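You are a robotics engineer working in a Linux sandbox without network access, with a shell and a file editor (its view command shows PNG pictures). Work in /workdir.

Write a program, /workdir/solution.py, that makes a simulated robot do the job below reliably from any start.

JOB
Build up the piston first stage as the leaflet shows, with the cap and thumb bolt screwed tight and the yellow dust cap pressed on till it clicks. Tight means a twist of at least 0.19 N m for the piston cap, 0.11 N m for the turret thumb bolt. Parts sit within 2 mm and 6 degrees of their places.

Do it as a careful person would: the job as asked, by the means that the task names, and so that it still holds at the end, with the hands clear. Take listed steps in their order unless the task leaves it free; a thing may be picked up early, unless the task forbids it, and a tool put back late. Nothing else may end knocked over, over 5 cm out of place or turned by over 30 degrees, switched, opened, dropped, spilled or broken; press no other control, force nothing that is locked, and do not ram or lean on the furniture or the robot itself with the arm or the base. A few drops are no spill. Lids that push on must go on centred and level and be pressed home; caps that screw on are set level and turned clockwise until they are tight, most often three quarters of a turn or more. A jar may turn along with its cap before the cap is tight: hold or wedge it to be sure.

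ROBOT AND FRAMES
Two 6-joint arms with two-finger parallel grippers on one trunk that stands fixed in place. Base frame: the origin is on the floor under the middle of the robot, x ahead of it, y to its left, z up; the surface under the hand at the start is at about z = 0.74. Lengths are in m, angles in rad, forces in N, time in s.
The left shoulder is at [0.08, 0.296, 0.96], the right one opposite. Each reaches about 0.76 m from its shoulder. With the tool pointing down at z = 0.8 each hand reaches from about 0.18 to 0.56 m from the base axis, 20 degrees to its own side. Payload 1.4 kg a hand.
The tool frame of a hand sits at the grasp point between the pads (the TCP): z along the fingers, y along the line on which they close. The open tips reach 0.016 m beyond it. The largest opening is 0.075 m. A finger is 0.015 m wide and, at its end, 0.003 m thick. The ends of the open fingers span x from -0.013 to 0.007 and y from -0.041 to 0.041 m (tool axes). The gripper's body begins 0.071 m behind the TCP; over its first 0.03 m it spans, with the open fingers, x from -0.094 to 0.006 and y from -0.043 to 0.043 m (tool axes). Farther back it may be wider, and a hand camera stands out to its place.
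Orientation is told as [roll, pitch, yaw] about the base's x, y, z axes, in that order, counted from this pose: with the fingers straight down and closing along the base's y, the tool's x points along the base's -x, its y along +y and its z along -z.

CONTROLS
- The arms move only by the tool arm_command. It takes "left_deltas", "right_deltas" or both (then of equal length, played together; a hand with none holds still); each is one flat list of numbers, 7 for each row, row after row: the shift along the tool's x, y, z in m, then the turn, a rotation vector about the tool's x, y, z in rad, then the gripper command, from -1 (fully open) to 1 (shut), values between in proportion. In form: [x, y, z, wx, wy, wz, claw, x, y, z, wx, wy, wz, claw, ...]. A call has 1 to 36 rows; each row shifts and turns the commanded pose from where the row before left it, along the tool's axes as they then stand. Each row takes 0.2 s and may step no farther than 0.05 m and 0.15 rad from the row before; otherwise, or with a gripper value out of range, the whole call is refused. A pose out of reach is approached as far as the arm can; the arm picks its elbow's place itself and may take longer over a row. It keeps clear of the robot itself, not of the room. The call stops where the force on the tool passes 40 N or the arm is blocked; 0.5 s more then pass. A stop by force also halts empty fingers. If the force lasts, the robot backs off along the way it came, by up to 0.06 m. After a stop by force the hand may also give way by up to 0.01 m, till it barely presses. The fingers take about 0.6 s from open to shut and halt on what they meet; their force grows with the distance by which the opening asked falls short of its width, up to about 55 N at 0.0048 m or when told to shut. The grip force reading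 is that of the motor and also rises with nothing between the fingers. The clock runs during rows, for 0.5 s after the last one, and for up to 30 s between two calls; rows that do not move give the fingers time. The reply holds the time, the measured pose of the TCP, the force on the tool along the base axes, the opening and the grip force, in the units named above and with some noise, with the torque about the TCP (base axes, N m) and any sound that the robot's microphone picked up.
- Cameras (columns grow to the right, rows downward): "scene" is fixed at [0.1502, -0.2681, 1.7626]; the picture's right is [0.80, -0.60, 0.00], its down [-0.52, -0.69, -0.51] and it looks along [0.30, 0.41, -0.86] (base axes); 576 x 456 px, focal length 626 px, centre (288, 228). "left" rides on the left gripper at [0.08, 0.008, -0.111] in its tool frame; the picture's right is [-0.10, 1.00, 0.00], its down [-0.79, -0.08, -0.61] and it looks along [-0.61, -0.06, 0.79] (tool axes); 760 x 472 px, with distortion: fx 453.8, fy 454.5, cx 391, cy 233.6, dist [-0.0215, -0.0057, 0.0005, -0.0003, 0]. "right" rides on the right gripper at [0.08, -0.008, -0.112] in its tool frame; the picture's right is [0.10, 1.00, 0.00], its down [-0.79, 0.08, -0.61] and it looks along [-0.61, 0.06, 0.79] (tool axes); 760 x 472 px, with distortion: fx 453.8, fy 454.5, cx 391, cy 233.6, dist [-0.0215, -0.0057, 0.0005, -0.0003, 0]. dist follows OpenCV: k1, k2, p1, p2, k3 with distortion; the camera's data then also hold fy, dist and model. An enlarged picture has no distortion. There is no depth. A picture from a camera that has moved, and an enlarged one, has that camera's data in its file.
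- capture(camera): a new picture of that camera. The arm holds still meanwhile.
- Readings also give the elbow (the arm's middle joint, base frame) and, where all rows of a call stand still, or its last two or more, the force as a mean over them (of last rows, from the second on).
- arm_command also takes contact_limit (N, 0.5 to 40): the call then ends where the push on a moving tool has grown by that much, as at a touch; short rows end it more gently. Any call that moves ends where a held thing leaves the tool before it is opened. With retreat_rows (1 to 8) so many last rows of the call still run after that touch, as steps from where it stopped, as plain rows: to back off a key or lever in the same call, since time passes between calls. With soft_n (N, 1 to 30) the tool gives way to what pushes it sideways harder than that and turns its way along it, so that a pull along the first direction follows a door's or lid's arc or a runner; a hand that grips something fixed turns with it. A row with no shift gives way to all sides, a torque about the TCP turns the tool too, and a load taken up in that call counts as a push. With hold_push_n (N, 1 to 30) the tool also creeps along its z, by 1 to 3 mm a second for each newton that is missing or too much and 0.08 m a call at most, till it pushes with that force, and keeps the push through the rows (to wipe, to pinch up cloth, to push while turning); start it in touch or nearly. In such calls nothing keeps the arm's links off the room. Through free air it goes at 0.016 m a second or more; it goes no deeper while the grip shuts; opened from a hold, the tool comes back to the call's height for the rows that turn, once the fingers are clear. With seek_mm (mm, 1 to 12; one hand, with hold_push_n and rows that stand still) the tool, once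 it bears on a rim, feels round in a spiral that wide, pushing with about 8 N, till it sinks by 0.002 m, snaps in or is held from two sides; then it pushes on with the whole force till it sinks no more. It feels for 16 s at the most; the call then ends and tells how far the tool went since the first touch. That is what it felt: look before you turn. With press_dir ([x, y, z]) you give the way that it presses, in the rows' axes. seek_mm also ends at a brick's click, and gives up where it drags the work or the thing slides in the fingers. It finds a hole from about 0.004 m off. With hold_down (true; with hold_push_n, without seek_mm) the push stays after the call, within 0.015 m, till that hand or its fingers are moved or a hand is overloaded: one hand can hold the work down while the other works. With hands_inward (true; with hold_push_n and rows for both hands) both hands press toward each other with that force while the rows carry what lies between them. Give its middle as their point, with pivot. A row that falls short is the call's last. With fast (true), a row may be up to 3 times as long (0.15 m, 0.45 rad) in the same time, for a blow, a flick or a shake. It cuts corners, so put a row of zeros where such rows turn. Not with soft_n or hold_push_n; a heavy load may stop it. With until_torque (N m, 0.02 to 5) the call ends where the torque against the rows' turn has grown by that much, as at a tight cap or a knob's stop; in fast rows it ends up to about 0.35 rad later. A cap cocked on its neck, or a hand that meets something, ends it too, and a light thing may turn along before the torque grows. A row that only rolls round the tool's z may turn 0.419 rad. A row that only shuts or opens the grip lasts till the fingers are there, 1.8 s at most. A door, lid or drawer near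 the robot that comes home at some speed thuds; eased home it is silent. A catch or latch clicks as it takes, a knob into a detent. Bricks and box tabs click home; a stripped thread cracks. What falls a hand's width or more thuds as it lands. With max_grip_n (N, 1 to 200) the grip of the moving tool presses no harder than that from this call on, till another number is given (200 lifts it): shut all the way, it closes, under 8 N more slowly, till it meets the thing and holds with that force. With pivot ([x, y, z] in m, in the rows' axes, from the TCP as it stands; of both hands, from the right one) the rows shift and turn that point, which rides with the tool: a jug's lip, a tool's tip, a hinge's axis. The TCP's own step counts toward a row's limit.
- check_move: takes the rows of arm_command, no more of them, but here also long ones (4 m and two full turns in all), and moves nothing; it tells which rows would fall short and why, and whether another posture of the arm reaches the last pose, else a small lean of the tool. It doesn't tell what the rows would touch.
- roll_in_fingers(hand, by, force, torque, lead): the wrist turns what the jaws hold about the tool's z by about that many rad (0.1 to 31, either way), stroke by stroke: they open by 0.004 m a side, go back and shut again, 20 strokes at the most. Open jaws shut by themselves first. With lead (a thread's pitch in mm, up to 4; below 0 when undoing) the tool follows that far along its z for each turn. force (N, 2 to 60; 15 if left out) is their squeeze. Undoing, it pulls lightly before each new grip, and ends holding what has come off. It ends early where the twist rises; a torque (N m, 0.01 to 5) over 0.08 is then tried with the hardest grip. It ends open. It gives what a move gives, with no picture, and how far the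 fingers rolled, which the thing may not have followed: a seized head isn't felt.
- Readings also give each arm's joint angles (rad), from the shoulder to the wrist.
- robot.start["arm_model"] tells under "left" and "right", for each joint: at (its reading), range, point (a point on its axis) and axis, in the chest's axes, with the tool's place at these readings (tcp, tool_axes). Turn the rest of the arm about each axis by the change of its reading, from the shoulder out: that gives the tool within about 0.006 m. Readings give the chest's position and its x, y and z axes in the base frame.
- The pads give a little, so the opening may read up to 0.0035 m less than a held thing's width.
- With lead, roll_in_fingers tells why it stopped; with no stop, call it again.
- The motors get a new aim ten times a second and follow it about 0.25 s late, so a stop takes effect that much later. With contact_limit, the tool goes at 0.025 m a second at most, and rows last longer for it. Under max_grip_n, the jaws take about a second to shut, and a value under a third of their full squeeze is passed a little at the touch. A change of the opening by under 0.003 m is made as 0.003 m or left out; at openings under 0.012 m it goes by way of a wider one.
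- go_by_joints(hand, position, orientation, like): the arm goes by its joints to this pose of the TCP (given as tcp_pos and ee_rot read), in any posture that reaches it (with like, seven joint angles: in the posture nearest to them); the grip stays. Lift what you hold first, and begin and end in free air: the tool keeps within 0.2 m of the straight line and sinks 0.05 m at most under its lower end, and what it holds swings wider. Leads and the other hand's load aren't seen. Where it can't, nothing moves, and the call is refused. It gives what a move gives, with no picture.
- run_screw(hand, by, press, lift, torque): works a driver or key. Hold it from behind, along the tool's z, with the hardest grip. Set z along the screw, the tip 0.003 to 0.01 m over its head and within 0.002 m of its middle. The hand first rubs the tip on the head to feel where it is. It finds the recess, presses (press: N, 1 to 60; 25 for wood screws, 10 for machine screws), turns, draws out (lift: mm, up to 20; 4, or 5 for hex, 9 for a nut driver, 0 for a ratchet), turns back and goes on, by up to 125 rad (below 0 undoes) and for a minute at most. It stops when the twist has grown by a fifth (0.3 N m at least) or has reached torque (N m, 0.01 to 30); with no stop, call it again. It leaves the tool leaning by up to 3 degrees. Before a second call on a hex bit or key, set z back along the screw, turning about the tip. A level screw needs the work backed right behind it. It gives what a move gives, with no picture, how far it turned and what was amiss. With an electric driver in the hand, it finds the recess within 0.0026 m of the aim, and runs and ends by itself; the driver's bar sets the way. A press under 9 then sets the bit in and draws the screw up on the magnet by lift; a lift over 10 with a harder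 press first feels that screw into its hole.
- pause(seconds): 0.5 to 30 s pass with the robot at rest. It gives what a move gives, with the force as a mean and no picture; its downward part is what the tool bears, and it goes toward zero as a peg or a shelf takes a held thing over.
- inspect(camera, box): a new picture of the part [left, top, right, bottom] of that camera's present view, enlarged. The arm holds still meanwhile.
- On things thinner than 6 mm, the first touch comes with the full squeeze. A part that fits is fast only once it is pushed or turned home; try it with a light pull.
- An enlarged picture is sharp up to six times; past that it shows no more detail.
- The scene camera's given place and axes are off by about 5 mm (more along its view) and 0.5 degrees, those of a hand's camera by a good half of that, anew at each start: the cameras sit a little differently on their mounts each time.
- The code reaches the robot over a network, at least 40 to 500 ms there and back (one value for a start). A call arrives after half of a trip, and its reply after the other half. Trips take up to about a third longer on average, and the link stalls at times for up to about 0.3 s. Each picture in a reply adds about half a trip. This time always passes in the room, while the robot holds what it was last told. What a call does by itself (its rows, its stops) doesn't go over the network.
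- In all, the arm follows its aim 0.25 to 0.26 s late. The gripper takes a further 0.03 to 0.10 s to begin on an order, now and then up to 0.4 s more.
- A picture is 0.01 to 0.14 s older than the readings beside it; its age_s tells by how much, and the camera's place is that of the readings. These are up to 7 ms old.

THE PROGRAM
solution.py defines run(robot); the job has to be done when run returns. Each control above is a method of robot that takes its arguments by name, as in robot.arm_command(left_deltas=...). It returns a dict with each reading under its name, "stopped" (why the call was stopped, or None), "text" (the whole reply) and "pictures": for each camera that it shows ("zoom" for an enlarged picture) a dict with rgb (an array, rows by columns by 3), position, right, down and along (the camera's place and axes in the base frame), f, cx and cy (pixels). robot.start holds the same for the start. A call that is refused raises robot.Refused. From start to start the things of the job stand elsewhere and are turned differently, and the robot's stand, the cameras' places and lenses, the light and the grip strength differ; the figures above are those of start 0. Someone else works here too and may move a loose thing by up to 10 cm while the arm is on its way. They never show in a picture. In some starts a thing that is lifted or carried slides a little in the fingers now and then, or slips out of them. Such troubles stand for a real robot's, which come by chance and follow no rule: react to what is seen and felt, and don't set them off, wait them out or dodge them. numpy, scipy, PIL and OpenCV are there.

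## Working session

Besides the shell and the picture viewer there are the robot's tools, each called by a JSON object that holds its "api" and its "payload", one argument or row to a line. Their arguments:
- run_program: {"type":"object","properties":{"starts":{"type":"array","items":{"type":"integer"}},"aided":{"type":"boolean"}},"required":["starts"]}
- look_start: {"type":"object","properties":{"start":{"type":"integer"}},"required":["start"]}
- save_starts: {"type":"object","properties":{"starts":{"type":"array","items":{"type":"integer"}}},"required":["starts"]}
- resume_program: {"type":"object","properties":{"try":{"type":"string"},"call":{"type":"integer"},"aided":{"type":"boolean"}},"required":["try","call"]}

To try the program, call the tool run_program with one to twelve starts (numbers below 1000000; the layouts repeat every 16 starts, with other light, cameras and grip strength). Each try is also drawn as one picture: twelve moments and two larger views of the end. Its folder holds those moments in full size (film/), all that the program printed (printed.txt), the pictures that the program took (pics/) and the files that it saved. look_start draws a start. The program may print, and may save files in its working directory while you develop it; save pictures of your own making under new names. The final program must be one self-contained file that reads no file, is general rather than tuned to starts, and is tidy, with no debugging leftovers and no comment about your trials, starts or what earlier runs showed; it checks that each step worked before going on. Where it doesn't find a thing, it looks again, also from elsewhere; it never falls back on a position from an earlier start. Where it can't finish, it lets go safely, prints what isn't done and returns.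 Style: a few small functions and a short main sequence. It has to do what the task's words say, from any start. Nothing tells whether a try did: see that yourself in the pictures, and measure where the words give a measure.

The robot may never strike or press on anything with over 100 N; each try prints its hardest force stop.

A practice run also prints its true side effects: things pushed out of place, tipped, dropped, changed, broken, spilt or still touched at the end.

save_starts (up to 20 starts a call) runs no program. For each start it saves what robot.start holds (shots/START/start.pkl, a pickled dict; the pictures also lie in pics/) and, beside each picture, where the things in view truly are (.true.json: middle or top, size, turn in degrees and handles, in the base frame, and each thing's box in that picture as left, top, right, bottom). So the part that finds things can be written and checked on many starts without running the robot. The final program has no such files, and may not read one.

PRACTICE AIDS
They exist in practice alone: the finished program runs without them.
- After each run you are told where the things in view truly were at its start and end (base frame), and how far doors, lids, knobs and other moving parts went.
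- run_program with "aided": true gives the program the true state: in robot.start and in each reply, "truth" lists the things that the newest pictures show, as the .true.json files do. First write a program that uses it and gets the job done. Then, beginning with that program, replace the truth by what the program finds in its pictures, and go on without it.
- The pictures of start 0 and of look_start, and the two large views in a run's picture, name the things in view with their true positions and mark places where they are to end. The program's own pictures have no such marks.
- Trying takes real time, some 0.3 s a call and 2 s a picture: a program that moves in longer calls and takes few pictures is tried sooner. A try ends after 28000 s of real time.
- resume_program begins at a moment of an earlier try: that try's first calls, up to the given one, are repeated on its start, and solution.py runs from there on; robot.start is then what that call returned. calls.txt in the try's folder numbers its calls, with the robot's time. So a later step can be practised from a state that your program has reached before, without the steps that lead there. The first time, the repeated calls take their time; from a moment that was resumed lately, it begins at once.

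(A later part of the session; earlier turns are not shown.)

```bash
cd /workdir && cat dev/src/c_vision.py dev/src/d_arm.py
```

```text
# ---------------------------------------------------------------- pictures

def camera_pose(picture):
    axes = Rotation.from_matrix(np.c_[picture['right'], picture['down'], picture['along']]).as_matrix()
    return frame(axes, picture['position'])


class View:
    """An enlarged picture, the pose of its camera and the hands that may hide something in it."""

    def __init__(self, picture, pose, hands):
        self.rgb, self.pose, self.hands = picture['rgb'], pose, hands
        self.focal, self.centre = picture['f'], np.array([picture['cx'], picture['cy']]) - 0.5
        self.size = np.array(self.rgb.shape[1::-1])
        smooth = cv2.GaussianBlur(16 * np.sqrt(self.rgb.astype(np.float32) + 8), (0, 0), 1.1)
        self.slopes = [cv2.Sobel(smooth, cv2.CV_32F, k, 1 - k, scale=1 / 8) for k in (1, 0)]
        self.maps = {}

    def pixels(self, points):
        local = apply(inv(self.pose), points)
        return self.centre + self.focal * local[..., :2] / np.maximum(local[..., 2:], 0.01)

    def scale(self, point):
        """Pixels per metre at a point."""
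        return self.focal / max(apply(inv(self.pose), point)[2], 0.05)

    def sees(self, points, things):
        pixels = self.pixels(points)
        seen = ((pixels > 3) & (pixels < self.size - 4)).all(-1)
        rays = unit(self.pose[:3, 3] - points)
        steps = np.linspace(0.7, 15, 56) ** 2 * MM
        steps = steps[steps < norm(self.pose[:3, 3] - points.mean(0)) - 0.04, None]
        for thing in [*things, *self.hands]:
            if thing.distance(points.mean(0) + rays.mean(0) * steps).min() < np.ptp(points, axis=0).max():
                seen[seen] = thing.distance(points[seen, None] + rays[seen, None] * steps).min(1) > -0.1 * MM
        return seen

    def outline(self, things, others=(), spacing=6):
        """The visible outline of things: place, direction and weight of its points."""
        rows = []
        for thing in things:
            local = thing.solid.outline(apply(inv(thing.pose), self.pose[:3, 3]),
                                        spacing / self.scale(thing.pose[:3, 3]))
            local = local[local[:, 6] > 0]
            rows.append(np.c_[apply(thing.pose, local[:, :3]), local[:, 3:6] @ thing.pose[:3, :3].T, local[:, 6]])
        rows = np.vstack(rows)
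        return rows[self.sees(rows[:, :3], [*things, *others])]

    def normals(self, points, directions):
        pixels = self.pixels(points)
        return pixels, unit(self.pixels(points + 1e-4 * directions) - pixels)[:, ::-1] * [1, -1]

    def nearest_edges(self, pixels, normals, width):
        """For each pixel, how far along its normal the likeliest edge lies, and how likely that is."""
        steps = np.arange(-int(3 * width) - 2, int(3 * width) + 3)
        where = (pixels[:, None] + steps[:, None] * normals[:, None]).astype(np.float32)
        gx, gy = (cv2.remap(slope, where, None, cv2.INTER_LINEAR) for slope in self.slopes)
        nx, ny = normals.T[:, :, None, None]
        across, along = norm(gx * nx + gy * ny, axis=2), norm(gx * ny - gy * nx, axis=2)
        a, b, c = across[:, :-2], across[:, 1:-1], across[:, 2:]
        power = np.maximum(b - 2 * along[:, 1:-1] - 0.6, 0) * (b >= a) * (b > c)
        offset = steps[1:-1] + 0.5 * (a - c) / np.minimum(a - 2 * b + c, -1e-6) * (power > 0)
        likely = power / (power + 2) * np.exp(-0.5 * (offset / width) ** 2)
        best = np.arange(len(pixels)), likely.argmax(1)
        return offset[best], likely[best]

    def edge_maps(self, cell):
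        """Edge strength in eight directions, over cells of that many pixels."""
        if cell not in self.maps:
            gx, gy = self.slopes
            xx, xy, yy = (gx * gx).sum(2), (gx * gy).sum(2), (gy * gy).sum(2)
            power = np.maximum(np.sqrt(np.hypot(xx - yy, 2 * xy)) - 0.8, 0)
            angle = np.arctan2(2 * xy, xx - yy)
            maps = []
            for k in range(8):
                edges = power / (power + 2) * np.maximum(np.cos(angle - k * np.pi / 4), 0) ** 3
                edges = cv2.dilate(edges.astype(np.float32), np.ones((cell | 1, cell | 1), np.uint8))
                edges = cv2.resize(edges, None, fx=1 / cell, fy=1 / cell, interpolation=cv2.INTER_AREA)
                maps.append(np.pad(edges - 0.5 * cv2.blur(edges, (9, 9)), 1))
            self.maps[cell] = np.array(maps)
        return self.maps[cell]


def move(things, motion):
    for thing in things:
        thing.pose = motion @ thing.pose


def search(views, things, others, spans):
    """The shift, within these spans (vectors), that best lays the things' outline on edges, and its score."""
    count, scale = (20, 7)[len(spans) - 2], views[0].scale(things[0].pose[:3, 3])
    step = np.clip(norm(spans[0]) * scale / count, 2, 12) / scale
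    steps = [np.arange(-int(norm(span) / step), int(norm(span) / step) + 1) * step for span in spans]
    shifts = np.stack(np.meshgrid(*steps), -1).reshape(-1, len(spans)) @ unit(np.array(spans))
    scores = np.zeros(len(shifts))
    for view in views:
        rows = view.outline(things, others)
        rows = rows[::1 + len(rows) // 160]
        if len(rows) < 10:
            continue
        cell = int(np.clip(round(step * view.scale(things[0].pose[:3, 3])), 2, 12))
        maps, (_, normals) = view.edge_maps(cell), view.normals(rows[:, :3], rows[:, 3:6])
        layer = np.round(np.arctan2(normals[:, 1], normals[:, 0]) * 8 / np.pi).astype(int) % 8
        cells = (view.pixels(rows[:, :3] + shifts[:, None]) + 0.5) / cell + 1
        cells = np.clip(cells, 0, np.array(maps.shape[:0:-1]) - 1).astype(int)
        scores += maps[layer, cells[..., 1], cells[..., 0]] @ rows[:, 6] / rows[:, 6].sum() / len(views)
    return shift(shifts[scores.argmax()]), scores.max()


def fit(views, things, others, slack, width=8):
    """The motion, within about slack (3 shifts, 3 turns), that lays the things' outline on the views' edges.

    Also gives the share of the outline that then lies on an edge.
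    """
    centre, slack, state = things[0].pose[:3, 3], np.array(slack), np.zeros(6)
    motion, score = frame(), 0
    for k, width in enumerate(np.r_[np.geomspace(width, 1.2, 8), 1.2]):
        if k % 4 == 0 and k < 8:
            moved = [Thing(thing.solid, motion @ thing.pose) for thing in things]
            outlines, origin = [view.outline(moved, others) for view in views], inv(motion)
        normal, target, found, total = np.diag(slack ** -2.0), -state / slack ** 2, 0, 0
        for view, rows in zip(views, outlines):
            if len(rows) < 10:
                continue
            points = apply(motion @ origin, rows[:, :3])
            pixels, normals = view.normals(points, rows[:, 3:6] @ (motion @ origin)[:3, :3].T)
            offset, likely = view.nearest_edges(pixels, normals, width)
            slope = np.stack([((view.pixels(points + 1e-5 * axis) - pixels) * normals).sum(1) * 1e5
                              for axis in (X, Y, Z)], 1)
            slope = np.c_[slope, np.cross(points - centre - state[:3], slope)]
            weight = likely * rows[:, 6] / (2 * width) ** 2
            normal, target = normal + slope.T @ (weight[:, None] * slope), target + slope.T @ (weight * offset)
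            found, total = found + likely @ rows[:, 6], total + rows[:, 6].sum()
        state += np.linalg.solve(normal, target)
        motion, score = shift(state[:3]) @ turn(state[3:], centre), found / max(total, 15)
    return motion, score


def register(view, things, others, reach, tilt):
    """Corrects the view's camera pose by things whose places are known."""
    view.pose = inv(search([view], things, others, reach * view.pose[:3, :2].T)[0]) @ view.pose
    for width in (np.clip(reach * view.scale(things[0].pose[:3, 3]) / 5, 5, 20), 4):
        motion, score = fit([view], things, others, [reach] * 3 + [tilt] * 3, width)
        view.pose = inv(motion) @ view.pose
    return score


# ---------------------------------------------------------------- arms

DOWN = np.diag([-1.0, 1, -1])
OPEN = 0.075
UPPER_ARM, FOREARM, WRIST, REACH = 0.264, np.array([0.245, 0, 0.06]), 0.074, np.array([0.044, 0, 0.1663])
LIMITS = np.array([[-2.0, -1.4, 0.7, -1.52, -1.45, -1.98], [2.0, 2.0, 2.95, 1.52, 1.45, 1.98]])
FRICTION = np.array([[-4, -20, -13, -12, -11, -9], [4, 13, 14, 9, 11, 9]]) * 0.001
MIDDLE = np.array([0, 0.5, 1.4, 1.0, 0, 0])
MODEL_SLACK = np.array([0.05] * 6 + [0.015] * 6 + [0.012, 0.012, 0.005])


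def forward(q):
    """The tool's pose, seen from the shoulder's foot, for swing, shoulder, elbow, wrist pitch, wrist yaw and roll."""
    upper, fore, wrist = (rot(angle * Y) for angle in np.cumsum(q[1:4] - [0, np.pi / 2, np.pi / 2]))
    axes = wrist @ rot(q[4] * X) @ rot(q[5] * Z) @ DOWN
    origin = 0.02 * X + UPPER_ARM * upper[:, 2] + fore @ FOREARM - WRIST * wrist[:, 2] + axes @ REACH
    return frame(rot(q[0] * Z)) @ frame(axes, origin)


def backward(poses):
    """The joint angles for a pose or for many; not-a-number beyond the arm's length."""
    x, y, z = np.moveaxis(poses[..., :3, 3] - poses[..., :3, :3] @ REACH, -1, 0)
    heading, axes = np.arctan2(y, x), np.moveaxis(poses[..., :3, :3] @ DOWN, (-2, -1), (0, 1))
    across = np.cos(heading) * axes[1] - np.sin(heading) * axes[0]
    pitch = np.arctan2(np.cos(heading) * axes[0, 2] + np.sin(heading) * axes[1, 2], axes[2, 2])
    out, up, length = np.hypot(x, y) - 0.02 + WRIST * np.sin(pitch), z + WRIST * np.cos(pitch), norm(FOREARM)
    cosine = (out ** 2 + up ** 2 - UPPER_ARM ** 2 - length ** 2) / (2 * UPPER_ARM * length)
    bend = np.arccos(np.where(np.abs(cosine) < 1, cosine, np.nan))
    shoulder = np.arctan2(out, up) - np.arctan2(length * np.sin(bend), UPPER_ARM + length * cosine)
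    elbow = bend + np.arctan2(FOREARM[2], FOREARM[0])
    return np.stack([heading, shoulder, elbow, pitch + np.pi - shoulder - elbow,
                     np.arcsin(np.clip(-across[2], -1, 1)), np.arctan2(across[0], across[1])], -1)


def margin(q):
    """How far joint angles are from the nearest limit."""
    return np.nan_to_num(np.minimum(q - LIMITS[0], LIMITS[1] - q).min(-1), nan=-1)


def rows_between(a, b, length, angle):
    """In how many steps of that length and angle the tool gets from one pose to another."""
    return max(norm(b[:3, 3] - a[:3, 3]) / length, norm(rotvec(inv(a) @ b)) / angle)


class Camera:
    def __init__(self, robot, name):
        self.robot, self.name, self.lens = robot, name, robot.start['pictures'][name]
        self.mount = camera_pose(self.lens)

    def camera(self):
        return self.mount

    def picture(self, point, span):
        """An enlarged picture that shows about span metres round a point."""
        size = np.array(self.lens['rgb'].shape[1::-1])
        x, y, depth = apply(inv(self.camera()), point)
        zoom = np.clip(size[1] * depth / (self.lens['f'] * span), 1.02, 6)
        half = size / zoom / 2
        middle = [self.lens['cx'], self.lens['cy']] + self.lens['f'] * np.array([x, y]) / max(depth, 0.01)
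        middle = np.clip(middle, half + 1, size - half - 1)
        box = np.r_[middle - half, middle + half].tolist()
        return self.robot.inspect(camera=self.name, box=box)['pictures']['zoom']


class Arm(Camera):
    """An arm and its camera. Joint angles are the motors' readings; pose() corrects them by what was seen."""

    def __init__(self, robot, name, side):
        super().__init__(robot, name)
        self.side, self.foot = side, shift([0.06, 0.3 * side, 0.96])
        self.base, self.errors, self.sightings = frame(), np.zeros(15), []
        self.read(robot.start)
        self.mount = inv(self.pose()) @ self.mount
        self.aim, self.sag, self.asked, self.load = self.q, np.zeros(6), OPEN, None

    def read(self, reply):
        axes = Rotation.from_euler('xyz', reply[self.name + '_ee_rot']).as_matrix() @ DOWN
        self.q = backward(inv(self.foot) @ frame(axes, reply[self.name + '_tcp_pos']))
        self.gap = reply[self.name + '_grip_width']

    def pose(self, q=None, errors=None):
        q, errors = self.q if q is None else q, self.errors if errors is None else errors
        return self.base @ self.foot @ shift(errors[12:]) @ forward(q + errors[:6] + errors[6:12] * (q - MIDDLE))

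    def joints(self, pose):
        true = backward(inv(self.base @ self.foot @ shift(self.errors[12:])) @ pose)
        return MIDDLE + (true - self.errors[:6] - MIDDLE) / (1 + self.errors[6:12])

    def camera(self):
        return self.pose() @ self.mount

    def hand(self):
        return Thing(Gripper(self.gap), self.pose())

    def learn(self, camera, point):
        """Refits the arm's errors, given where its camera truly was while it looked at a point."""
        tool = camera @ inv(self.mount)
        self.sightings = [old for old in self.sightings if np.abs(old[0] - self.q).max() > 0.15]
        self.sightings.append((self.q, tool, point))

        def misses(errors):
            wrong = [(self.pose(q, errors) @ inv(tool), point) for q, tool, point in self.sightings]
            return np.concatenate([np.r_[(apply(w, point) - point) / MM, rotvec(w) / 0.006] for w, point in wrong]
                                  + [errors / MODEL_SLACK])

        self.errors = least_squares(misses, self.errors, x_scale=MODEL_SLACK, max_nfev=5).x

    def jump(self, q):
        """Goes by the joints to these angles, which also settles where the motors aim."""
        pose = self.foot @ forward(q)
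        angles = Rotation.from_matrix(pose[:3, :3] @ DOWN).as_euler('xyz')
        self.read(self.robot.go_by_joints(hand=self.name, position=pose[:3, 3].tolist(), orientation=angles.tolist()))
        self.aim = q

    def play(self, aims, **options):
        """Sends the motors through these aims, a row each at the least. Returns the last reply."""
        rows, command = [], forward(self.aim)
        for start, end in zip([self.aim, *aims], aims):
            count = 1 + int(rows_between(forward(start), forward(end), 0.044, 0.135))
            for aim in np.linspace(start, end, count + 1)[1:]:
                step = inv(command) @ forward(aim)
                rows.append(np.round([*step[:3, 3], *rotvec(step), 1 - 2 * self.asked / OPEN], 4))
                command = command @ frame(rot(rows[-1][3:6]), rows[-1][:3])
        for first in range(0, len(rows), 36):
            reply = self.robot.arm_command(**{self.name + '_deltas': np.ravel(rows[first:first + 36]).tolist()},
                                           **options)
            self.read(reply)
            if reply['stopped'] or 'out of reach' in reply['text']:
                self.aim = self.q
                raise Stopped(f'the {self.name} arm was stopped: {reply["stopped"] or "out of reach"}')
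        self.aim = backward(command)
        return reply

    def lag(self, rising):
        """By how much each joint trails its aim while its angle rises or falls."""
        return np.where(rising, FRICTION[1], FRICTION[0]) + self.sag

    def follow(self, path, **options):
        """Follows joint angles, with aims that lead them by the lag."""
        aims, last, lag = [], self.q, self.aim - self.q
        for q in path:
            moves = np.abs(q - last) > 0.002
            lag, last = np.where(moves, self.lag(q > last), lag), np.where(moves, q, last)
            aims.append(last + lag)
        return self.play(aims, **options)

    def line(self, goal, step):
        """The joint angles along a straight line to a pose."""
        start = self.pose()
        count = 1 + int(rows_between(start, goal, step, 0.08))
        motion, angle = goal[:3, 3] - start[:3, 3], rotvec(inv(start) @ goal)
        path = self.joints(np.array([shift(share * motion) @ start @ turn(share * angle)
                                     for share in np.linspace(0, 1, count + 1)[1:]]))
        if margin(path).min() < -0.03:
            raise Trouble(f'the {self.name} arm cannot reach there')
        return path

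    def slide(self, goal, step=0.01):
        self.follow(self.line(goal, step))

    def settle(self, goal, way, within):
        """Comes up to a pose along a way, with every joint moving, and again till it rests that near the line."""
        q = self.line(goal, 1)[-1]
        back = self.joints(shift(-0.008 * way) @ goal) - q
        rising = back < -0.001
        back += np.where(rising, -1, 1) * [0.006, 0.008, 0.008, 0.008, 0.012, 0.012]
        for gain, slack in ((0.8, 1), (0.5, 1), (0.4, 1.2), (0.3, 1.4), (0.3, 1.7), (0.3, 2), (0.3, 2.5), (0.3, 3)):
            start, end = q + back + self.lag(~rising), q + self.lag(rising)
            self.play([start, start] + [end + share * (start - end) for share in (0.65, 0.35, 0.12, 0)])
            self.sag = np.clip(self.sag + gain * (q - self.q), -0.07, 0.07)
            miss = self.pose()[:3, 3] - goal[:3, 3]
            if norm(miss - 0.7 * (miss @ way) * way) < slack * within:
                break

    def creep(self, motion, push=0.005):
        """Goes on the way it came, with aims at most that far beyond the goal. Gives by how much it falls short."""
        way, goal, lag, beyond = unit(motion), shift(motion) @ self.pose(), self.aim - self.q, 0
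        self.play(self.line(goal, 0.003) + lag)
        while (short := (goal - self.pose())[:3, 3] @ way) > 0.001 and beyond < push:
            beyond = min(beyond + max(short, 0.002), push)
            self.play([self.joints(shift(beyond * way) @ goal) + lag])
        return short

    def grip(self, gap, force=None):
        self.asked = np.clip(gap, 0, OPEN)
        self.play([self.aim], **({'max_grip_n': force} if force else {}))
```

```bash
cd /workdir && cat dev/src/e_cell.py dev/src/f_plan.py dev/src/g_find.py dev/src/h_work.py
```

```text
# ---------------------------------------------------------------- the work place

class Cell:
    """The robot, and what is known about the things round it."""

    def __init__(self, robot):
        self.scene, self.arms = Camera(robot, 'scene'), [Arm(robot, 'left', 1), Arm(robot, 'right', -1)]
        column = Turned((0, -200), (55, -200), (55, 120), (0, 120))
        self.trunk = [Thing(Block((-400, -450, 0), (170, 450, 874)), frame())]
        self.trunk += [Thing(column, arm.foot) for arm in self.arms]
        self.stack, self.loose, self.shunned = list(BODY), {}, {}

    def set_origin(self, point):
        """Puts the site frame's origin at this point of the frame used so far."""
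        back = shift(-np.array(point))
        move(self.trunk, back)
        self.scene.mount = back @ self.scene.mount
        for arm in self.arms:
            arm.base = back @ arm.base

    def other(self, arm):
        return self.arms[arm is self.arms[0]]

    def look(self, eye, point, span):
        picture = eye.picture(np.array(point), span)
        return View(picture, eye.camera(), [arm.hand() for arm in self.arms])

    def things(self, but=None):
        return [thing for thing in (*self.stack, *FIXTURES, *self.loose.values()) if thing is not but]

    def room(self, arm, poses, probes, but=None):
        """For each pose of a hand, how far its probes are from the nearest obstacle."""
        points = np.einsum('nij,kj->nki', poses[:, :3, :3], probes[:, :3]) + poses[:, None, :3, 3]
        radii = np.broadcast_to(probes[:, 3], points.shape[:2])
        room = np.minimum(self.other(arm).hand().distance(points) - 0.03, points[..., 2] + 0.011)
        for thing in (BOARD, LEAFLET, *self.trunk):
            room = np.minimum(room, thing.distance(points))
        for thing in self.things(but):
            near = norm(points - thing.pose[:3, 3], axis=-1) < thing.solid.size + radii + 0.04
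            room[near] = np.minimum(room[near], thing.distance(points[near]))
        return (room - radii).min(1)


def strain(arm, poses):
    """A cost that grows toward the joints' limits."""
    spare = margin(arm.joints(poses))
    return np.where(spare > 0, np.exp(-np.abs(spare) / 0.1), np.inf)


def travel(cell, arm, goal):
    """Takes the hand to a pose by its joints, as low as the obstacles allow."""
    ends, routes, probes = np.array([arm.q, arm.joints(goal)]), [], Gripper(arm.gap).probes(arm.load)
    if margin(ends[1]) < -0.03:
        raise Trouble(f'the {arm.name} arm cannot reach there')
    for height in (-1, 0.06, 0.1, 0.14, 0.18, 0.22, 0.27, 0.33):
        lifts = [max(height - arm.pose(q)[2, 3], 0) / norm(forward(q)[:2, 3]) for q in ends]
        over = np.clip(ends + np.outer(lifts, [0, -1, 0, 1, 0, 0]), *LIMITS)
        corners = [ends[0], *over, ends[1]]
        path = np.vstack([np.linspace(a, b, 2 + int(rows_between(forward(a), forward(b), 0.03, 0.11)))[1:]
                          for a, b in zip(corners, corners[1:]) if np.abs(a - b).max() > 0] or [ends[1]])
        fine = np.vstack([path, (path[1:] + path[:-1]) / 2])
        room = cell.room(arm, np.array([arm.pose(q) for q in fine]), probes)
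        routes.append((np.exp(-room / 0.006).sum() + 0.01 * len(path), room.min(), path))
    _, room, path = min(routes, key=lambda route: route[0])
    if room < -0.003:
        raise Trouble(f'no free way for the {arm.name} arm')
    arm.follow([*path[:-1], (path[-1] * 3 + path[max(len(path) - 2, 0)]) / 4, path[-1]])


def parking(arm):
    return np.array([0.45 * arm.side, -0.15, 1.75, 1.35, 0, 0])


def park(cell, arm):
    if np.abs(arm.q - parking(arm)).max() > 0.1:
        travel(cell, arm, arm.pose(parking(arm)))


def vantage(cell, arm, point, distance, heading, pitch, aside=0.45):
    """A free pose whose camera looks at a point, with the hand about so turned from the arm's line and so pitched."""
    bearing = np.arctan2(*(point - (arm.base @ arm.foot)[:3, 3])[1::-1])
    yaw, tilt, scale = np.mgrid[-1.6:1.61:0.2, -0.36:1.11:0.16, 0.85:1.2:0.15].reshape(3, -1)
    poses = np.tile(frame(), (len(yaw), 1, 1))
    poses[:, :3, :3] = Rotation.from_euler('yz', np.c_[-tilt, bearing + yaw]).as_matrix() @ DOWN
    ray = np.outer(scale * distance, rot(-aside * Y) @ Z) + arm.mount[:3, 3]
    poses[:, :3, 3] = point - np.einsum('nij,nj->ni', poses[:, :3, :3], ray)
    costs = strain(arm, poses) + (yaw - heading) ** 2 + 2 * (tilt - pitch) ** 2 + 4 * (scale - 1) ** 2
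    best = np.argsort(costs)[:150]
    costs = costs[best] + np.exp((0.03 - cell.room(arm, poses[best], Gripper(OPEN).probes())) / 0.01)
    return poses[best[costs.argmin()]]


def calibrate(cell, arm):
    """Finds where the camera sits on the hand, and how the arm's readings differ from its true poses."""
    middle, seen = 0.05 * Z, 0
    for heading, pitch in ((0, 0.5), (-0.8, 0.2), (-0.4, 0.9), (0.5, 0.1), (0.9, 0.7), (0, 0.2), (0.4, 0.6)):
        travel(cell, arm, vantage(cell, arm, middle, 0.27 if seen else 0.33, heading * arm.side, pitch))
        if not seen:
            view = cell.look(arm, arm.pose()[:3, 3], 0.07)
            fingers, view.hands = [arm.hand()], []
            view.pose = inv(search([view], fingers, [], 0.012 * view.pose[:3, :2].T)[0]) @ view.pose
            motion, score = fit([view], fingers, [], [0.004] * 3 + [0.005] * 3, 10)
            if score < 0.35:
                continue
            arm.mount = inv(motion @ arm.pose()) @ view.pose
        view = cell.look(arm, middle, 0.16 if seen else 0.22)
        if register(view, BODY, [], *((0.02, 0.04) if seen else (0.055, 0.08))) > 0.3:
            arm.learn(view.pose, 0.08 * Z)
            seen += 1
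        if seen == 5:
            break
    if seen < 3:
        raise Trouble(f'the {arm.name} camera did not find the body')
    park(cell, arm)


def set_up(robot):
    """Finds the body and calibrates both arms on it."""
    cell = Cell(robot)
    cell.set_origin((0.455, 0, 0.751))
    view = View(cell.scene.lens, cell.scene.mount, [arm.hand() for arm in cell.arms])
    cell.set_origin(search([view], [*BODY, BOARD], [], [0.16 * X, 0.16 * Y])[0][:3, 3])
    for arm in cell.arms:
        arm.jump(parking(arm))
    for arm in cell.arms:
        calibrate(cell, arm)
    return cell


# ---------------------------------------------------------------- parts and grasps

SPINS = np.array([turn(angle * Z) for angle in np.arange(0, 360, 15) * DEG])
FLIP = turn(np.pi * Y)


class Part:
    """A loose part. All lengths are given in mm.

    levels: where along the axis of its place it meets the stack, where it is let go and where it is home.
    grips: for each, its height on the part, the radius there, how far the finger tips reach beyond it, and a cost.
    """

    def __init__(self, name, squeeze, levels, grips, two_ended=False, lying=90, axis=frame()):
        self.name, self.solid, self.squeeze, self.axis = name, SHAPES[name], squeeze, axis
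        self.two_ended, self.tilts = two_ended, np.array([0, lying, 180]) * DEG
        self.entry, self.free, self.home = np.array(levels) * MM
        self.middle, self.gap = self.solid.height / 2 * Z, 2 * self.solid.radius + 0.017
        grasps = [(shift(height * MM * Z) @ frame(rot(-lean * Y) @ DOWN)
                   @ shift(-MM * np.array([1 + 2.5 * np.sin(lean), 0, 15.5 - depth])), 2 * radius * MM, cost)
                  for height, radius, depth, cost in grips for lean in np.arange(-180, 180, 7.5) * DEG]
        self.grasps, self.widths, self.costs = map(np.array, zip(*grasps))
        rims = np.array([apply(inv(grasp), self.solid.rims) for grasp in self.grasps])
        self.costs = self.costs + [0 if Gripper(width + 0.002).distance(points).min() > 0 else np.inf
                                   for points, width in zip(rims, self.widths)]

    def at(self, level):
        return self.axis @ shift(level * Z)


PARTS = [
    Part('seat', 12, (86, 80, 58), [(13, 5.9, 4, 0)], two_ended=True),
    Part('shim', 12, (86, 81.5, 78), [(1.5, 14.6, 3.5, 0), (3, 14.6, 2.5, 1)], two_ended=True, lying=0),
    Part('spring', 15, (86, 81, 81), [(18, 13.5, 7, 0)], two_ended=True),
    Part('piston', 25, (86, 74, 74), [(40, 16.5, 5, 0), (20, 5.9, 5, 0.3)], lying=73),
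    Part('cap', 40, (119, 78, 69), [(45, 21.4, 10, 0), (33, 21.4, 10, 0)]),
    Part('washer', 12, (151, 130, 126), [(1.5, 17, 3.5, 0), (3, 17, 2.5, 1)], two_ended=True, lying=0),
    Part('turret', 25, (151, 129, 129), [(13, 18.5, 6, 0)]),
    Part('bolt', 20, (151, 147, 140), [(18, 12.9, 5, 0)]),
    Part('dust', 15, (52.7, 45, 39.4), [(13, 14.2, 5, 0)], axis=INLET),
]


def holds(cell, arm, part, pose, away):
    """For each grasp of the part at a pose, and each spin about its axis: the hand's pose and a cost."""
    poses = pose @ SPINS[:, None] @ part.grasps
    costs = strain(arm, poses) + strain(arm, shift(away) @ poses) + part.costs + 0.6 * (1 + poses[..., 2, 2])
    probes = Gripper(part.gap).probes()
    costs[(poses[..., 2, :3] @ probes[:, :3].T + poses[..., 2, 3:] - probes[:, 3]).min(-1) < -0.012] = np.inf
    left = np.isfinite(costs)
    room = cell.room(arm, poses[left], probes, but=cell.loose.get(part))
    costs[left] += np.where(room > -0.0005, np.exp(-room / 0.003), np.inf)
    return poses, costs


def resting(part, tilt, heading, middle):
    """The pose of the part, so tilted toward a heading, lowered onto what lies under its middle."""
    pose = frame(rot(heading * Z) @ rot(tilt * Y), (*middle[:2], 0)) @ shift(-part.middle)
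    rims = apply(pose, part.solid.rims)
    ground = np.full(len(rims), -0.011)
    for thing in (BOARD, PLATE, *FIXTURES):
        under = thing.distance(rims * [1, 1, 0] + (thing.solid.height - MM) * Z) < 0
        ground[under] = np.maximum(ground[under], thing.solid.height)
    return shift((ground - rims[:, 2]).max() * Z) @ pose


def free_spots(cell, part):
    """The most open places on the board."""
    grid = np.mgrid[-0.125:0.07:0.01, -0.24:0.241:0.01, 0.002:0.003].reshape(3, -1).T
    room = np.min([np.minimum(thing.distance(grid), thing.distance(grid + 0.04 * Z))
                   for thing in cell.things(but=cell.loose.get(part))], axis=0)
    room = np.minimum(room, 0.01 - np.maximum(BOARD.solid.low - grid, grid - BOARD.solid.high)[:, :2].max(1))
    spots = []
    while room.max() > part.solid.size / 2 + 0.004 and len(spots) < 5:
        spots.append(grid[room.argmax()])
        room[norm(grid - spots[-1], axis=1) < 0.1] = 0
    return spots


@dataclass
class Transfer:
    """One arm takes the part by a grasp and brings it to a pose on the board, or to its place if that is None."""
    cost: float
    arm: Arm
    grasp: int
    source: np.ndarray
    target: np.ndarray = None


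def plan(cell, part):
    """The first transfer of the cheapest way to the part's place, with up to two rests on the board."""
    def table(pose, away=0.04 * Z):
        return np.array([holds(cell, arm, part, pose, away)[1].min(0) for arm in cell.arms])

    def best(costs, target=None):
        end, arm, grasp = np.unravel_index(costs.argmin(), costs.shape)
        return Transfer(costs.min(), cell.arms[arm], grasp, ends[end], target)

    pose = cell.loose[part].pose
    ends = [pose, pose @ shift(2 * part.middle) @ FLIP][:1 + part.two_ended]
    start = np.array([table(end) for end in ends]) + cell.shunned.get(part, 0)
    goal = table(part.at(part.free), part.axis[:3, 2] * (part.entry + 0.02 - part.free))
    options = [best(start + goal)]
    if options[0].cost < 1.5:
        return options[0]
    rests = [(tilt, heading, spot) for spot in free_spots(cell, part) for tilt in set(part.tilts[:2])
             for heading in np.arange(0, 360 if tilt else 1, 45) * DEG]
    tables = np.array([table(resting(part, *rest)) for rest in rests]) + 0.6
    last = (tables + goal).min((1, 2))
    onward = np.minimum(last, ((tables[:, None] + tables).min((2, 3)) + last).min(1))
    for (tilt, heading, spot), costs, rest in zip(rests, tables, onward):
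        options.append(best(start + costs + rest, resting(part, tilt, heading, spot)))
        if tilt and pose[2, 2] < -0.5:
            early = resting(part, tilt + 22 * DEG, heading, spot)
            options.append(best(start + table(early) + rest + 1.5, early))
    choice = min(options, key=lambda option: option.cost)
    if np.isinf(choice.cost):
        raise Trouble(f'no way to take hold of the {part.name}')
    return choice


def best_hold(cell, arm, part, grasp, pose, away):
    """The hand's pose, seen from the part, with the spin that suits this pose of the part best."""
    poses, costs = holds(cell, arm, part, pose, away)
    if np.isinf(costs[:, grasp].min()):
        raise Trouble(f'the {arm.name} hand has no room with the {part.name}')
    return inv(pose) @ poses[costs[:, grasp].argmin(), grasp]


# ---------------------------------------------------------------- finding the loose parts

def refine(view, part, thing, others, reach):
    """Fits a loose part's pose to a view. Gives the share of its outline that is found."""
    move([thing], search([view], [thing], others, [reach * X, reach * Y])[0])
    steady = np.abs(np.arccos(np.clip(thing.pose[2, 2], -1, 1)) - part.tilts).min() < 5 * DEG
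    for width in (8, 3):
        motion, score = fit([view], [thing], others, [0.004, 0.004, 0.002] + [0.005 if steady else 0.1] * 2 + [0.2], width)
        move([thing], motion)
    return score


# ---------------------------------------------------------------- taking and placing

def onto(pose, target):
    """The least motion that lays a pose's origin and axis on the target's."""
    return shift((target - pose)[:3, 3]) @ turn(swing(pose[:3, 2], target[:3, 2]), pose[:3, 3])


def recheck(cell, arm, part, reach):
    """Looks whether a loose part lies where it is thought to, and corrects its pose."""
    thing = cell.loose[part]
    view = cell.look(arm, apply(thing.pose, part.middle), max(1.3 * part.solid.size + 2.5 * reach, 0.06))
    if refine(view, part, thing, cell.things(but=thing), reach) < 0.3:
        raise Trouble(f'the {part.name} is not where it was')


def pick(cell, part, transfer):
    arm, thing = transfer.arm, cell.loose[part]
    thing.pose = transfer.source
    hold = best_hold(cell, arm, part, transfer.grasp, thing.pose, 0.04 * Z)
    closing = (thing.pose @ hold)[:3, 1]
    up = unit(Z - closing * closing[2])
    arm.grip(part.gap)
    travel(cell, arm, shift(0.04 * up) @ thing.pose @ hold)
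    recheck(cell, arm, part, 0.016)
    arm.settle(shift(0.014 * up) @ thing.pose @ hold, -up, 0.002)
    recheck(cell, arm, part, 0.005)
    if norm(np.cross((thing.pose @ hold - arm.pose())[:3, 3], up)) > 0.0015:
        arm.settle(shift(0.014 * up) @ thing.pose @ hold, -up, 0.001)
    arm.creep((thing.pose @ hold - arm.pose())[:3, 3] @ up * up, 0.002)
    arm.grip(0, part.squeeze)
    arm.load = Thing(part.solid, inv(hold))
    del cell.loose[part]
    arm.slide(shift(0.04 * Z) @ arm.pose())
    if not -0.004 < arm.gap - part.widths[transfer.grasp] < 0.003:
        raise Trouble(f'the {part.name} is not in the fingers')


def let_go(arm, part):
    """Opens the fingers and draws them up clear of the part."""
    arm.grip(part.gap)
    arm.load = None
    arm.slide(shift(0.035 * Z) @ arm.pose())


def set_down(cell, part, transfer):
    arm = transfer.arm
    goal = transfer.target @ best_hold(cell, arm, part, transfer.grasp, transfer.target, 0.04 * Z)
    travel(cell, arm, shift(0.03 * Z) @ goal)
    arm.settle(shift(0.01 * Z) @ goal, -Z, 0.003)
    arm.creep((goal[2, 3] - arm.pose()[2, 3] - 0.003) * Z)
    cell.loose[part] = Thing(part.solid, arm.pose() @ arm.load.pose)
    let_go(arm, part)


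def watch(cell, arm, part):
    """The true pose of the part in this arm's hand, by both hand cameras."""
    held = Thing(part.solid, arm.pose() @ arm.load.pose)
    point, views = held.pose[:3, 3] - 0.015 * part.axis[:3, 2], []
    for eye in (arm, cell.other(arm)):
        views.append(cell.look(eye, point, 0.14))
        if register(views[-1], cell.stack, [held], 0.006, 0.012) < 0.25:
            raise Trouble(f'the {eye.name} camera does not see the body')
        if eye is arm:
            hand = views[0].pose @ inv(arm.mount)
            held.pose = hand @ arm.load.pose
    move([held], search(views, [held], cell.stack, 0.007 * np.eye(3))[0])
    for width in (10, 4):
        motion, score = fit(views, [held], cell.stack, [0.004] * 3 + [0.1] * 3, width)
        move([held], motion)
    if score < 0.3:
        raise Trouble(f'the {part.name} is not seen in the fingers')
    arm.load.pose = inv(hand) @ held.pose
    return held.pose


def line_up(cell, arm, part, pose, level, within):
    """Brings the held part onto the axis of its place, at that level. Gives its pose there."""
    for _ in range(5):
        arm.settle(onto(pose, part.at(level)) @ arm.pose(), -part.axis[:3, 2], within)
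        pose = watch(cell, arm, part)
        off = inv(part.at(level)) @ pose
        if norm(off[:2, 3]) < within and abs(off[2, 3]) < 0.002 and norm(off[:2, 2]) < 0.02:
            break
    return pose


def insert(cell, part, transfer):
    """Brings the held part into its place, as far as the level at which it is let go."""
    arm, out = transfer.arm, part.axis[:3, 2]
    hold = best_hold(cell, arm, part, transfer.grasp, part.at(part.free), out * (part.entry + 0.02 - part.free))
    travel(cell, arm, part.at(part.entry + 0.016) @ hold)
    travel(cell, cell.other(arm), vantage(cell, cell.other(arm), part.at(part.entry)[:3, 3], 0.3, 0, 0.3))
    pose = watch(cell, arm, part)
    for _ in range(4):
        pose = line_up(cell, arm, part, pose, part.entry + 0.003, 0.0005)
        for level in (max(part.entry - 0.005, part.free - 0.001), part.free - 0.001):
            arm.creep((part.at(level) - pose)[:3, 3] @ out * out)
            pose = watch(cell, arm, part)
            if (pose - part.at(level))[:3, 3] @ out > 0.003:
                break
        else:
            return pose
    raise Trouble(f'the {part.name} does not go in')
```

```bash
cd /workdir && cat dev/harness.py dev/e3.py dev/e4.py dev/build.sh dev/lib.py dev/lg.py dev/fake.py dev/ba3.py; ls runs
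```

```text
# ================================================================ dev harness
import pickle, time, traceback, os
cv2.setNumThreads(1)
np.set_printoptions(precision=2, suppress=True, linewidth=200)
LOG = dict(calls=[], views=[], notes=[])
class Spy:
    def __init__(self, robot):
        self.robot, self.start, self.Refused, self.n, self.last = robot, robot.start, robot.Refused, 0, robot.start
        self.t = 0; self.truth = {t['name']: t for t in robot.start.get('truth', [])}
        LOG['truth0'] = dict(self.truth); LOG['lens'] = {k: {a: b for a, b in p.items() if a != 'rgb'} for k, p in robot.start['pictures'].items()}
    def __getattr__(self, name):
        def call(**kw):
            t = time.time(); r = getattr(self.robot, name)(**kw); self.n += 1; self.last = r; self.t = r.get('time_s', self.t)
            for x in r.get('truth', []) or []: self.truth[x['name']] = x
            LOG['calls'].append(dict(n=self.n, name=name, kw=kw, real=time.time() - t, reply={k: v for k, v in r.items() if k != 'pictures'}))
            return r
        return call
SPY = None
def note(*a):
    s = '[%d %.0fs] ' % (SPY.n, SPY.t) + ' '.join(('%.2f' % x if isinstance(x, float) else str(x)) for x in a)
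    LOG['notes'].append(s); open('log.txt', 'a').write(s + '\n')
_look = Cell.look
def _spy_look(self, eye, point, span):
    v = _look(self, eye, point, span)
    v.rec = dict(n=SPY.n, eye=eye.name, pose0=v.pose.copy(), hands=[(h.solid.gap, h.pose) for h in v.hands], q=getattr(eye, 'q', None), aim=getattr(eye, 'aim', None),
                 point=np.array(point), span=span, pic={k: x for k, x in SPY.last['pictures']['zoom'].items() if k != 'rgb'}, fits=[], mount=eye.mount, base=self.arms[0].base)
    LOG['views'].append(v.rec); return v
Cell.look = _spy_look
def _name(solid):
    for k, s in SHAPES.items():
        if s is solid: return k
    if solid is PLATE.solid: return 'plate'
    return ('hand', solid.gap) if isinstance(solid, Gripper) else '?'
_fit = fit
def fit(views, things, others, slack, width=8):
    m, sc = _fit(views, things, others, slack, width)
    for v in views:
        if hasattr(v, 'rec'):
            v.rec['fits'].append(dict(cam=v.pose.copy(), things=[(_name(t.solid), m @ t.pose) for t in things], others=[(_name(t.solid), t.pose) for t in others], score=sc))
    return m, sc
_real_run = globals().get('run')
def run(robot):
    global SPY
    SPY = Spy(robot); t = time.time()
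    try:
        (globals().get('experiment') or _real_run)(SPY)
    except Exception:
        note(traceback.format_exc()); print('EXC', traceback.format_exc()[-150:])
    finally:
        note('real', time.time() - t, 'cpu', time.process_time())
        pickle.dump(LOG, open('log.pkl', 'wb'))

NAMES = {'valve seat': 'seat', 'spring shim': 'shim', 'main spring': 'spring', 'piston': 'piston', 'swivel washer': 'washer', 'port turret': 'turret', 'piston cap': 'cap', 'turret thumb bolt': 'bolt', 'inlet dust cap': 'dust', 'first stage body': 'body'}
PART = {p.name: p for p in PARTS}
def true_B():
    B = np.array(SPY.truth['first stage job board']['centre']) + [.025, 0, 0]; B[2] = .751; return B
def true_pose(name):
    t = [v for k, v in SPY.truth.items() if NAMES.get(k) == name][0]
    return frame(rot(t['yaw'] * DEG * Z) @ rot(t.get('tilt', 0) * DEG * Y), np.array(t['centre']) - true_B()) @ shift(-PART[name].middle)
def tell(name):
    for k, t in SPY.truth.items():
        if NAMES.get(k) == name: note('TRUE', name, (np.array(t['centre']) - true_B()) * 1000, 'tilt', t.get('tilt'), 'yaw', t['yaw'], 'z', np.array(t.get('foot_top_z', 0)) * 1000 - 751)
def checkpoint(cell, tag):
    st = dict(n=SPY.n, truth=SPY.truth, trunk=[t.pose for t in cell.trunk], stack=[(_name(t.solid), t.pose) for t in cell.stack], loose={p.name: t.pose for p, t in cell.loose.items()},
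              lens={e.name: e.lens for e in (cell.scene, *cell.arms)}, scene=cell.scene.mount,
              arms=[{k: (v if k != 'load' or v is None else (_name(v.solid), v.pose)) for k, v in a.__dict__.items() if k not in ('robot', 'lens')} for a in cell.arms])
    pickle.dump(st, open(f'ck_{tag}.pkl', 'wb')); note('CHECKPOINT', tag)
def restore(robot, path):
    st = pickle.load(open(path, 'rb')); robot.truth.update(st['truth']); robot.n = st['n']
    robot.start = dict(robot.start); robot.start['pictures'] = st['lens']
    rd = Arm.read; Arm.read = lambda s, r: setattr(s, 'q', MIDDLE); cell = Cell(robot); Arm.read = rd
    for t, p in zip(cell.trunk, st['trunk']): t.pose = p
    cell.stack = list(BODY) + [Thing(SHAPES[n], p) for n, p in st['stack'][3:]]; cell.loose = {PART[n]: Thing(SHAPES[n], p) for n, p in st['loose'].items()}
    cell.scene.mount = st['scene']
    for a, d in zip(cell.arms, st['arms']):
        a.__dict__.update(d)
        if a.load: a.load = Thing(SHAPES[a.load[0]], a.load[1])
    return cell
def traced(name, fmt):
    f = globals()[name]
    def g(*a, **k):
        r = f(*a, **k); note(name, *fmt(r, *a)); return r
    globals()[name] = g
def _off(part, pose):
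    o = inv(part.axis) @ pose; return 'xyz', o[:3, 3] * 1000, 'tilt', o[:2, 2] / DEG
def _scores(k): return np.array([v['fits'][-1]['score'] for v in LOG['views'][-k:] if v['fits']])
traced('watch', lambda r, cell, arm, part: (*_off(part, r), 'load', arm.load.pose[:3, 3] * 1000, 'sc', np.array([f['score'] for v in LOG['views'][-2:] for f in v['fits'][1::2]])[:3]))
traced('recheck', lambda r, cell, arm, part, reach: (part.name, apply(cell.loose[part].pose, part.middle) * 1000, cell.loose[part].pose[:3, 2], _scores(1)))
traced('plan', lambda r, cell, part: (part.name, r.arm.name, 'lean', -180 + 7.5 * (r.grasp % 48), 'grip', r.grasp // 48, 'cost', r.cost, None if r.target is None else (r.target[:3, 3] * 1000, r.target[:3, 2])))
traced('pick', lambda r, cell, part, tr: ('gap', tr.arm.gap * 1000, 'of', part.widths[tr.grasp] * 1000))
_settle, _creep = Arm.settle, Arm.creep
def _s(self, goal, way, within):
    n = SPY.n; _settle(self, goal, way, within); note('  settle', SPY.n - n, (self.pose() - goal)[:3, 3] * 1000, 'sag', np.round(self.sag * 1000).astype(int))
def _c(self, motion, *a):
    p = self.pose(); r = _creep(self, motion, *a); note('  creep', motion * 1000, 'went', (self.pose() - p)[:3, 3] * 1000); return r
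Arm.settle, Arm.creep = _s, _c
def experiment(robot):
    cell = set_up(robot)
    note('origin err', (inv(cell.arms[0].base)[:3, 3] - true_B()) * 1000)
    for a in cell.arms: note(a.name, a.errors * 1000, len(a.sightings))
    cell.look(cell.scene, (0, 0, 0), 1)
    for p in PARTS: cell.loose[p] = Thing(p.solid, true_pose(p.name))
    checkpoint(cell, 'setup')
    for part in PARTS[:5]:
        while True:
            tr = plan(cell, part); tell(part.name); pick(cell, part, tr)
            if tr.target is None: break
            set_down(cell, part, tr); park(cell, tr.arm)
        checkpoint(cell, 'held_' + part.name)
        pose = insert(cell, part, tr)
        tell(part.name); let_go(tr.arm, part)
        cell.look(cell.other(tr.arm), pose[:3, 3], 0.1); cell.look(tr.arm, pose[:3, 3], 0.1); tell(part.name)
        cell.stack.append(Thing(part.solid, part.at(part.home)))
        for a in cell.arms: park(cell, a)
        checkpoint(cell, part.name)
def experiment(robot):
    a = Arm(robot, 'left', 1); rng = np.random.default_rng(0); R = LOG['R'] = []
    q0 = np.array([-0.82, 0.62, 1.30, 0.62, 0.03, 0.06])
    a.jump(np.array([-.82, .3, 1.4, .8, 0, 0])); a.play([q0]); a.grip(0.03)
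    D = np.array([14, -49, -54, 56, 34, 30]) * .001
    V = {'ease': (D, [1, 1, .7, .45, .25, .1, 0]), 'slow': (D, [1, 1] + list(np.linspace(.6, 0, 9))), 'lin3': (D, [1, 1, .67, .33, 0]),
         'over': (D, [1, 1, .67, .33, 0, -.1, .2, .2]), 'dith': (D, [1, 1, -.5, -.5, .35, .35, -.25, .2, -.15, .12, -.1, .07, -.05, 0]), 'small': (.7 * D, [1, 1, .67, .33, 0]),
         'zeros': (D, [0, 0, 0, 0])}
    for name, (d, sh) in V.items():
        for k in range(9 if name != 'zeros' else 4):
            r = a.play([q0 + s * d for s in sh]); R.append((name, q0, a.q, r['left_joint angles'], r['left_tcp_pos']))
    for k in range(6):
        a.jump(q0 + D); a.jump(q0); r = robot.last; R.append(('jump', q0, a.q, r['left_joint angles'], r['left_tcp_pos']))
#!/bin/bash
# build.sh [experiment.py]: sources + harness (+ experiment); build.sh final: sources only
cd /workdir
if [ "$1" = final ]; then cat dev/src/[a-y]_*.py > solution.py; else cat dev/src/[a-y]_*.py dev/harness.py $1 > solution.py; fi
python3 -m py_compile solution.py && wc -l solution.py; rm -rf __pycache__
# dev helper: loads the source pieces into this namespace
import os;os.environ["OMP_NUM_THREADS"]=os.environ["OPENBLAS_NUM_THREADS"]="1"
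import glob,pickle,sys,os,time,json
for _f in sorted(glob.glob('/workdir/dev/src/[a-y]_*.py')): exec(compile(open(_f).read(),_f,'exec'))
np.set_printoptions(precision=2,suppress=True,linewidth=200)
exec(open('/workdir/dev/draw.py').read())
NAMES = {'valve seat': 'seat', 'spring shim': 'shim', 'main spring': 'spring', 'piston': 'piston', 'swivel washer': 'washer', 'port turret': 'turret', 'piston cap': 'cap', 'turret thumb bolt': 'bolt', 'inlet dust cap': 'dust', 'first stage body': 'body'}
cv2.setNumThreads(1)
import sys;sys.path.insert(0,'/workdir/dev')
from lib import *
def load(run):
    d=glob.glob(f'/workdir/runs/{run}*')[0];L=pickle.load(open(d+'/log.pkl','rb'));L['dir']=d
    for r,f in zip(L['views'],sorted(glob.glob(d+'/pics/*_zoom.png'),key=lambda f:int(f.split('/')[-1].split('_')[0]))[-len(L['views']):]): r['file']=f
    return L
def solid(n):
    if isinstance(n,tuple): return Gripper(n[1])
    return PLATE.solid if n=='plate' else SHAPES.get(n)
def things(lst): return [Thing(solid(n),p) for n,p in lst if solid(n) is not None]
def view(L,r,pose=None):
    pic=dict(r['pic']);pic['rgb']=cv2.imread(r['file'])[...,::-1].copy()
    return View(pic,r['pose0'] if pose is None else pose,[Thing(Gripper(g),p) for g,p in r['hands']])
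def shown(L,r,scale=1):
    """picture with the last fit of each group drawn"""
    v=view(L,r);im=(255*(v.rgb/255.)**.75).astype(np.uint8);last={}
    for f in r['fits']: last[str(f['things'][0][0])]=f
    txt='%d %s'%(r['n'],r['eye'])
    for k,f in last.items():
        v.pose=f['cam'];g=things(f['things']);hs=v.hands
        if 'hand' in k: v.hands=[]
        if not g: continue
        rows=v.outline(g,things(f['others']));v.hands=hs;txt+=' %s:%.2f'%(k[:7],f['score'])
        if len(rows)<2: continue
        uv,n=v.normals(rows[:,:3],rows[:,3:6]);_,ok=v.nearest_edges(uv,n,1.2)
        for (a,b),o in zip(uv,ok): cv2.circle(im,(int(a*16),int(b*16)),18,(0,255,0) if o>.25 else (255,0,255),-1,cv2.LINE_AA,4)
    return label(upright(v,im),txt)
def show(L,ns=None,cols=3,size=(608,378)):
    sheet([shown(L,r) for r in L['views'] if ns is None or r['n'] in ns],cols,size=size)
if __name__=='__main__':
    L=load(sys.argv[1]);a,b=int(sys.argv[2]),int(sys.argv[3]);cols=int(sys.argv[4]) if len(sys.argv)>4 else 3
    show(L,range(a,b+1),cols,(1824//cols,1134//cols))
def truth_of(s):
    T={}
    for c in ('left','right','scene'):
        d=json.load(open(f'/workdir/shots/{s}/pics/000_{c}.true.json'))
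        T.update({t['name']:t for t in (d if isinstance(d,list) else d['things'])})
    T.update({k:v for k,v in EXTRA.get(s,{}).items() if k not in T})
    return T
EXTRA={}
def truth_pose(part,t,B):
    yaw,tilt=t['yaw']*DEG,t.get('tilt',0)*DEG
    return frame(rot(yaw*Z)@rot(tilt*Y),np.array(t['centre'])-B)@shift(-part.middle)
class FakeRobot:
    def __init__(s,n): s.start=pickle.load(open(f'/workdir/shots/{n}/start.pkl','rb'))
BODIES=[(.53,.07)]
def fake_cell(s):
    cell=Cell(FakeRobot(s));T=truth_of(s)
    B=np.array(T['first stage job board']['centre'])+[.025,0,0] if 'first stage job board' in T else np.array(T['first stage body']['centre']);B[2]=.751
    cell.set_origin(B)
    for a in cell.arms: a.q=a.aim=parking(a)
    P={p.name:p for p in PARTS}
    for n,t in T.items():
        if NAMES.get(n) in P: cell.loose[P[NAMES[n]]]=Thing(P[NAMES[n]].solid,truth_pose(P[NAMES[n]],t,B))
    return cell,B
# profile adjustment with cameras fixed; data: list of (views, thing, others)
from ba2 import *
def adjust3(data,width,fixed=(),prior=.3):
    s=data[0][1].solid;N=2*len(s.corners);H=np.eye(N)/(prior*MM)**2;b=np.zeros(N);stats={};scores=[]
    for k,a in fixed: H[2*k+a,2*k+a]*=1e8
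    slack=np.array([.004]*3+[.05]*3)
    for vs,t,o in data:
        m,sc=fit(vs,[t],o,slack,max(width,2.5));scores.append(sc);move([t],m);JP,JS,EE,WW=[],[],[],[]
        for v in vs:
            rows=v.outline([t],o)
            if len(rows)<3: continue
            P=rows[:,:3];uv,n=v.normals(P,rows[:,3:6]);e,l=v.nearest_edges(uv,n,width)
            S=np.stack([((v.pixels(P+1e-5*a)-uv)*n).sum(1)*1e5 for a in(X,Y,Z)],1)
            Js=np.zeros((len(P),N));loc=apply(inv(t.pose),P);Sl=S@t.pose[:3,:3];I=np.arange(len(P))
            rz=np.c_[np.hypot(loc[:,0],loc[:,1]),loc[:,2]];sr=(Sl*unit(loc*[1,1,0])).sum(1)
            c=s.corners;d=np.roll(c,-1,0)-c;u=np.clip(((rz[:,None]-c)*d).sum(2)/(d*d).sum(1),0,1)
            k=norm(rz[:,None]-c-u[...,None]*d,axis=2).argmin(1);u=u[I,k];k1=(k+1)%len(c)
            for kk,w in((k,1-u),(k1,u)): Js[I,2*kk]+=sr*w;Js[I,2*kk+1]+=Sl[:,2]*w
            for a,b_,uu,ll,ww in zip(k,k1,u,l,rows[:,6]): stats.setdefault((s,a if uu<.999 else b_,'s' if .001<uu<.999 else 'o' if ww==1 and s.weights[a if uu<.999 else b_]!=1 else 'c'),[]).append(ll)
            JP.append(np.c_[S,np.cross(P-t.pose[:3,3],S)]);JS.append(Js);EE.append(e);WW.append(l*np.maximum(rows[:,6],.3)/max(width,1.5)**2)
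        Jp,Js,e,W=np.vstack(JP),np.vstack(JS),np.concatenate(EE),np.concatenate(WW)
        A=Jp.T@(W[:,None]*Jp)+np.diag(slack**-2.);C=Jp.T@(W[:,None]*Js)
        H+=Js.T@(W[:,None]*Js)-C.T@np.linalg.solve(A,C);b+=Js.T@(W*e)-C.T@np.linalg.solve(A,Jp.T@(W*e))
    rebuild(s,s.corners+np.linalg.solve(H,b).reshape(-1,2));return stats,np.array(scores)
def gather(runs,name,least=.4,every=1):
    data=[]
    for run in runs:
        L=load(run);V=L['views'];two=[]
        for i,r in enumerate(V):
            fs=[f for f in r['fits'] if f['things'][0][0]==name]
            if not fs or fs[-1]['score']<least: continue
            f=fs[-1];same=lambda j:0<=j<len(V) and any(g['score']==f['score'] for g in V[j]['fits'])
            if same(i-1): continue
            rs=[r]+([V[i+1]] if same(i+1) else [])
            item=([view(L,x,[g for g in x['fits'] if g['score']==f['score']][-1]['cam']) for x in rs],things(f['things'])[0],things(f['others']))
            (two if len(rs)>1 else data).append(item)
        data+=two[::every]
    return data
002_start2
003_start2
004_start2
005_start10
005_start2
005_start3
006_start0
006_start18
006_start2
006_start5
007_start2
007_start5
008_start0
008_start1
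008_start10
008_start2
008_start3
008_start4
008_start5
008_start6
009_start2
010_start0
010_start10
010_start14
010_start3
010_start4
011_start0
011_start5
012_start7
013_start0
014_start3
014_start7
```

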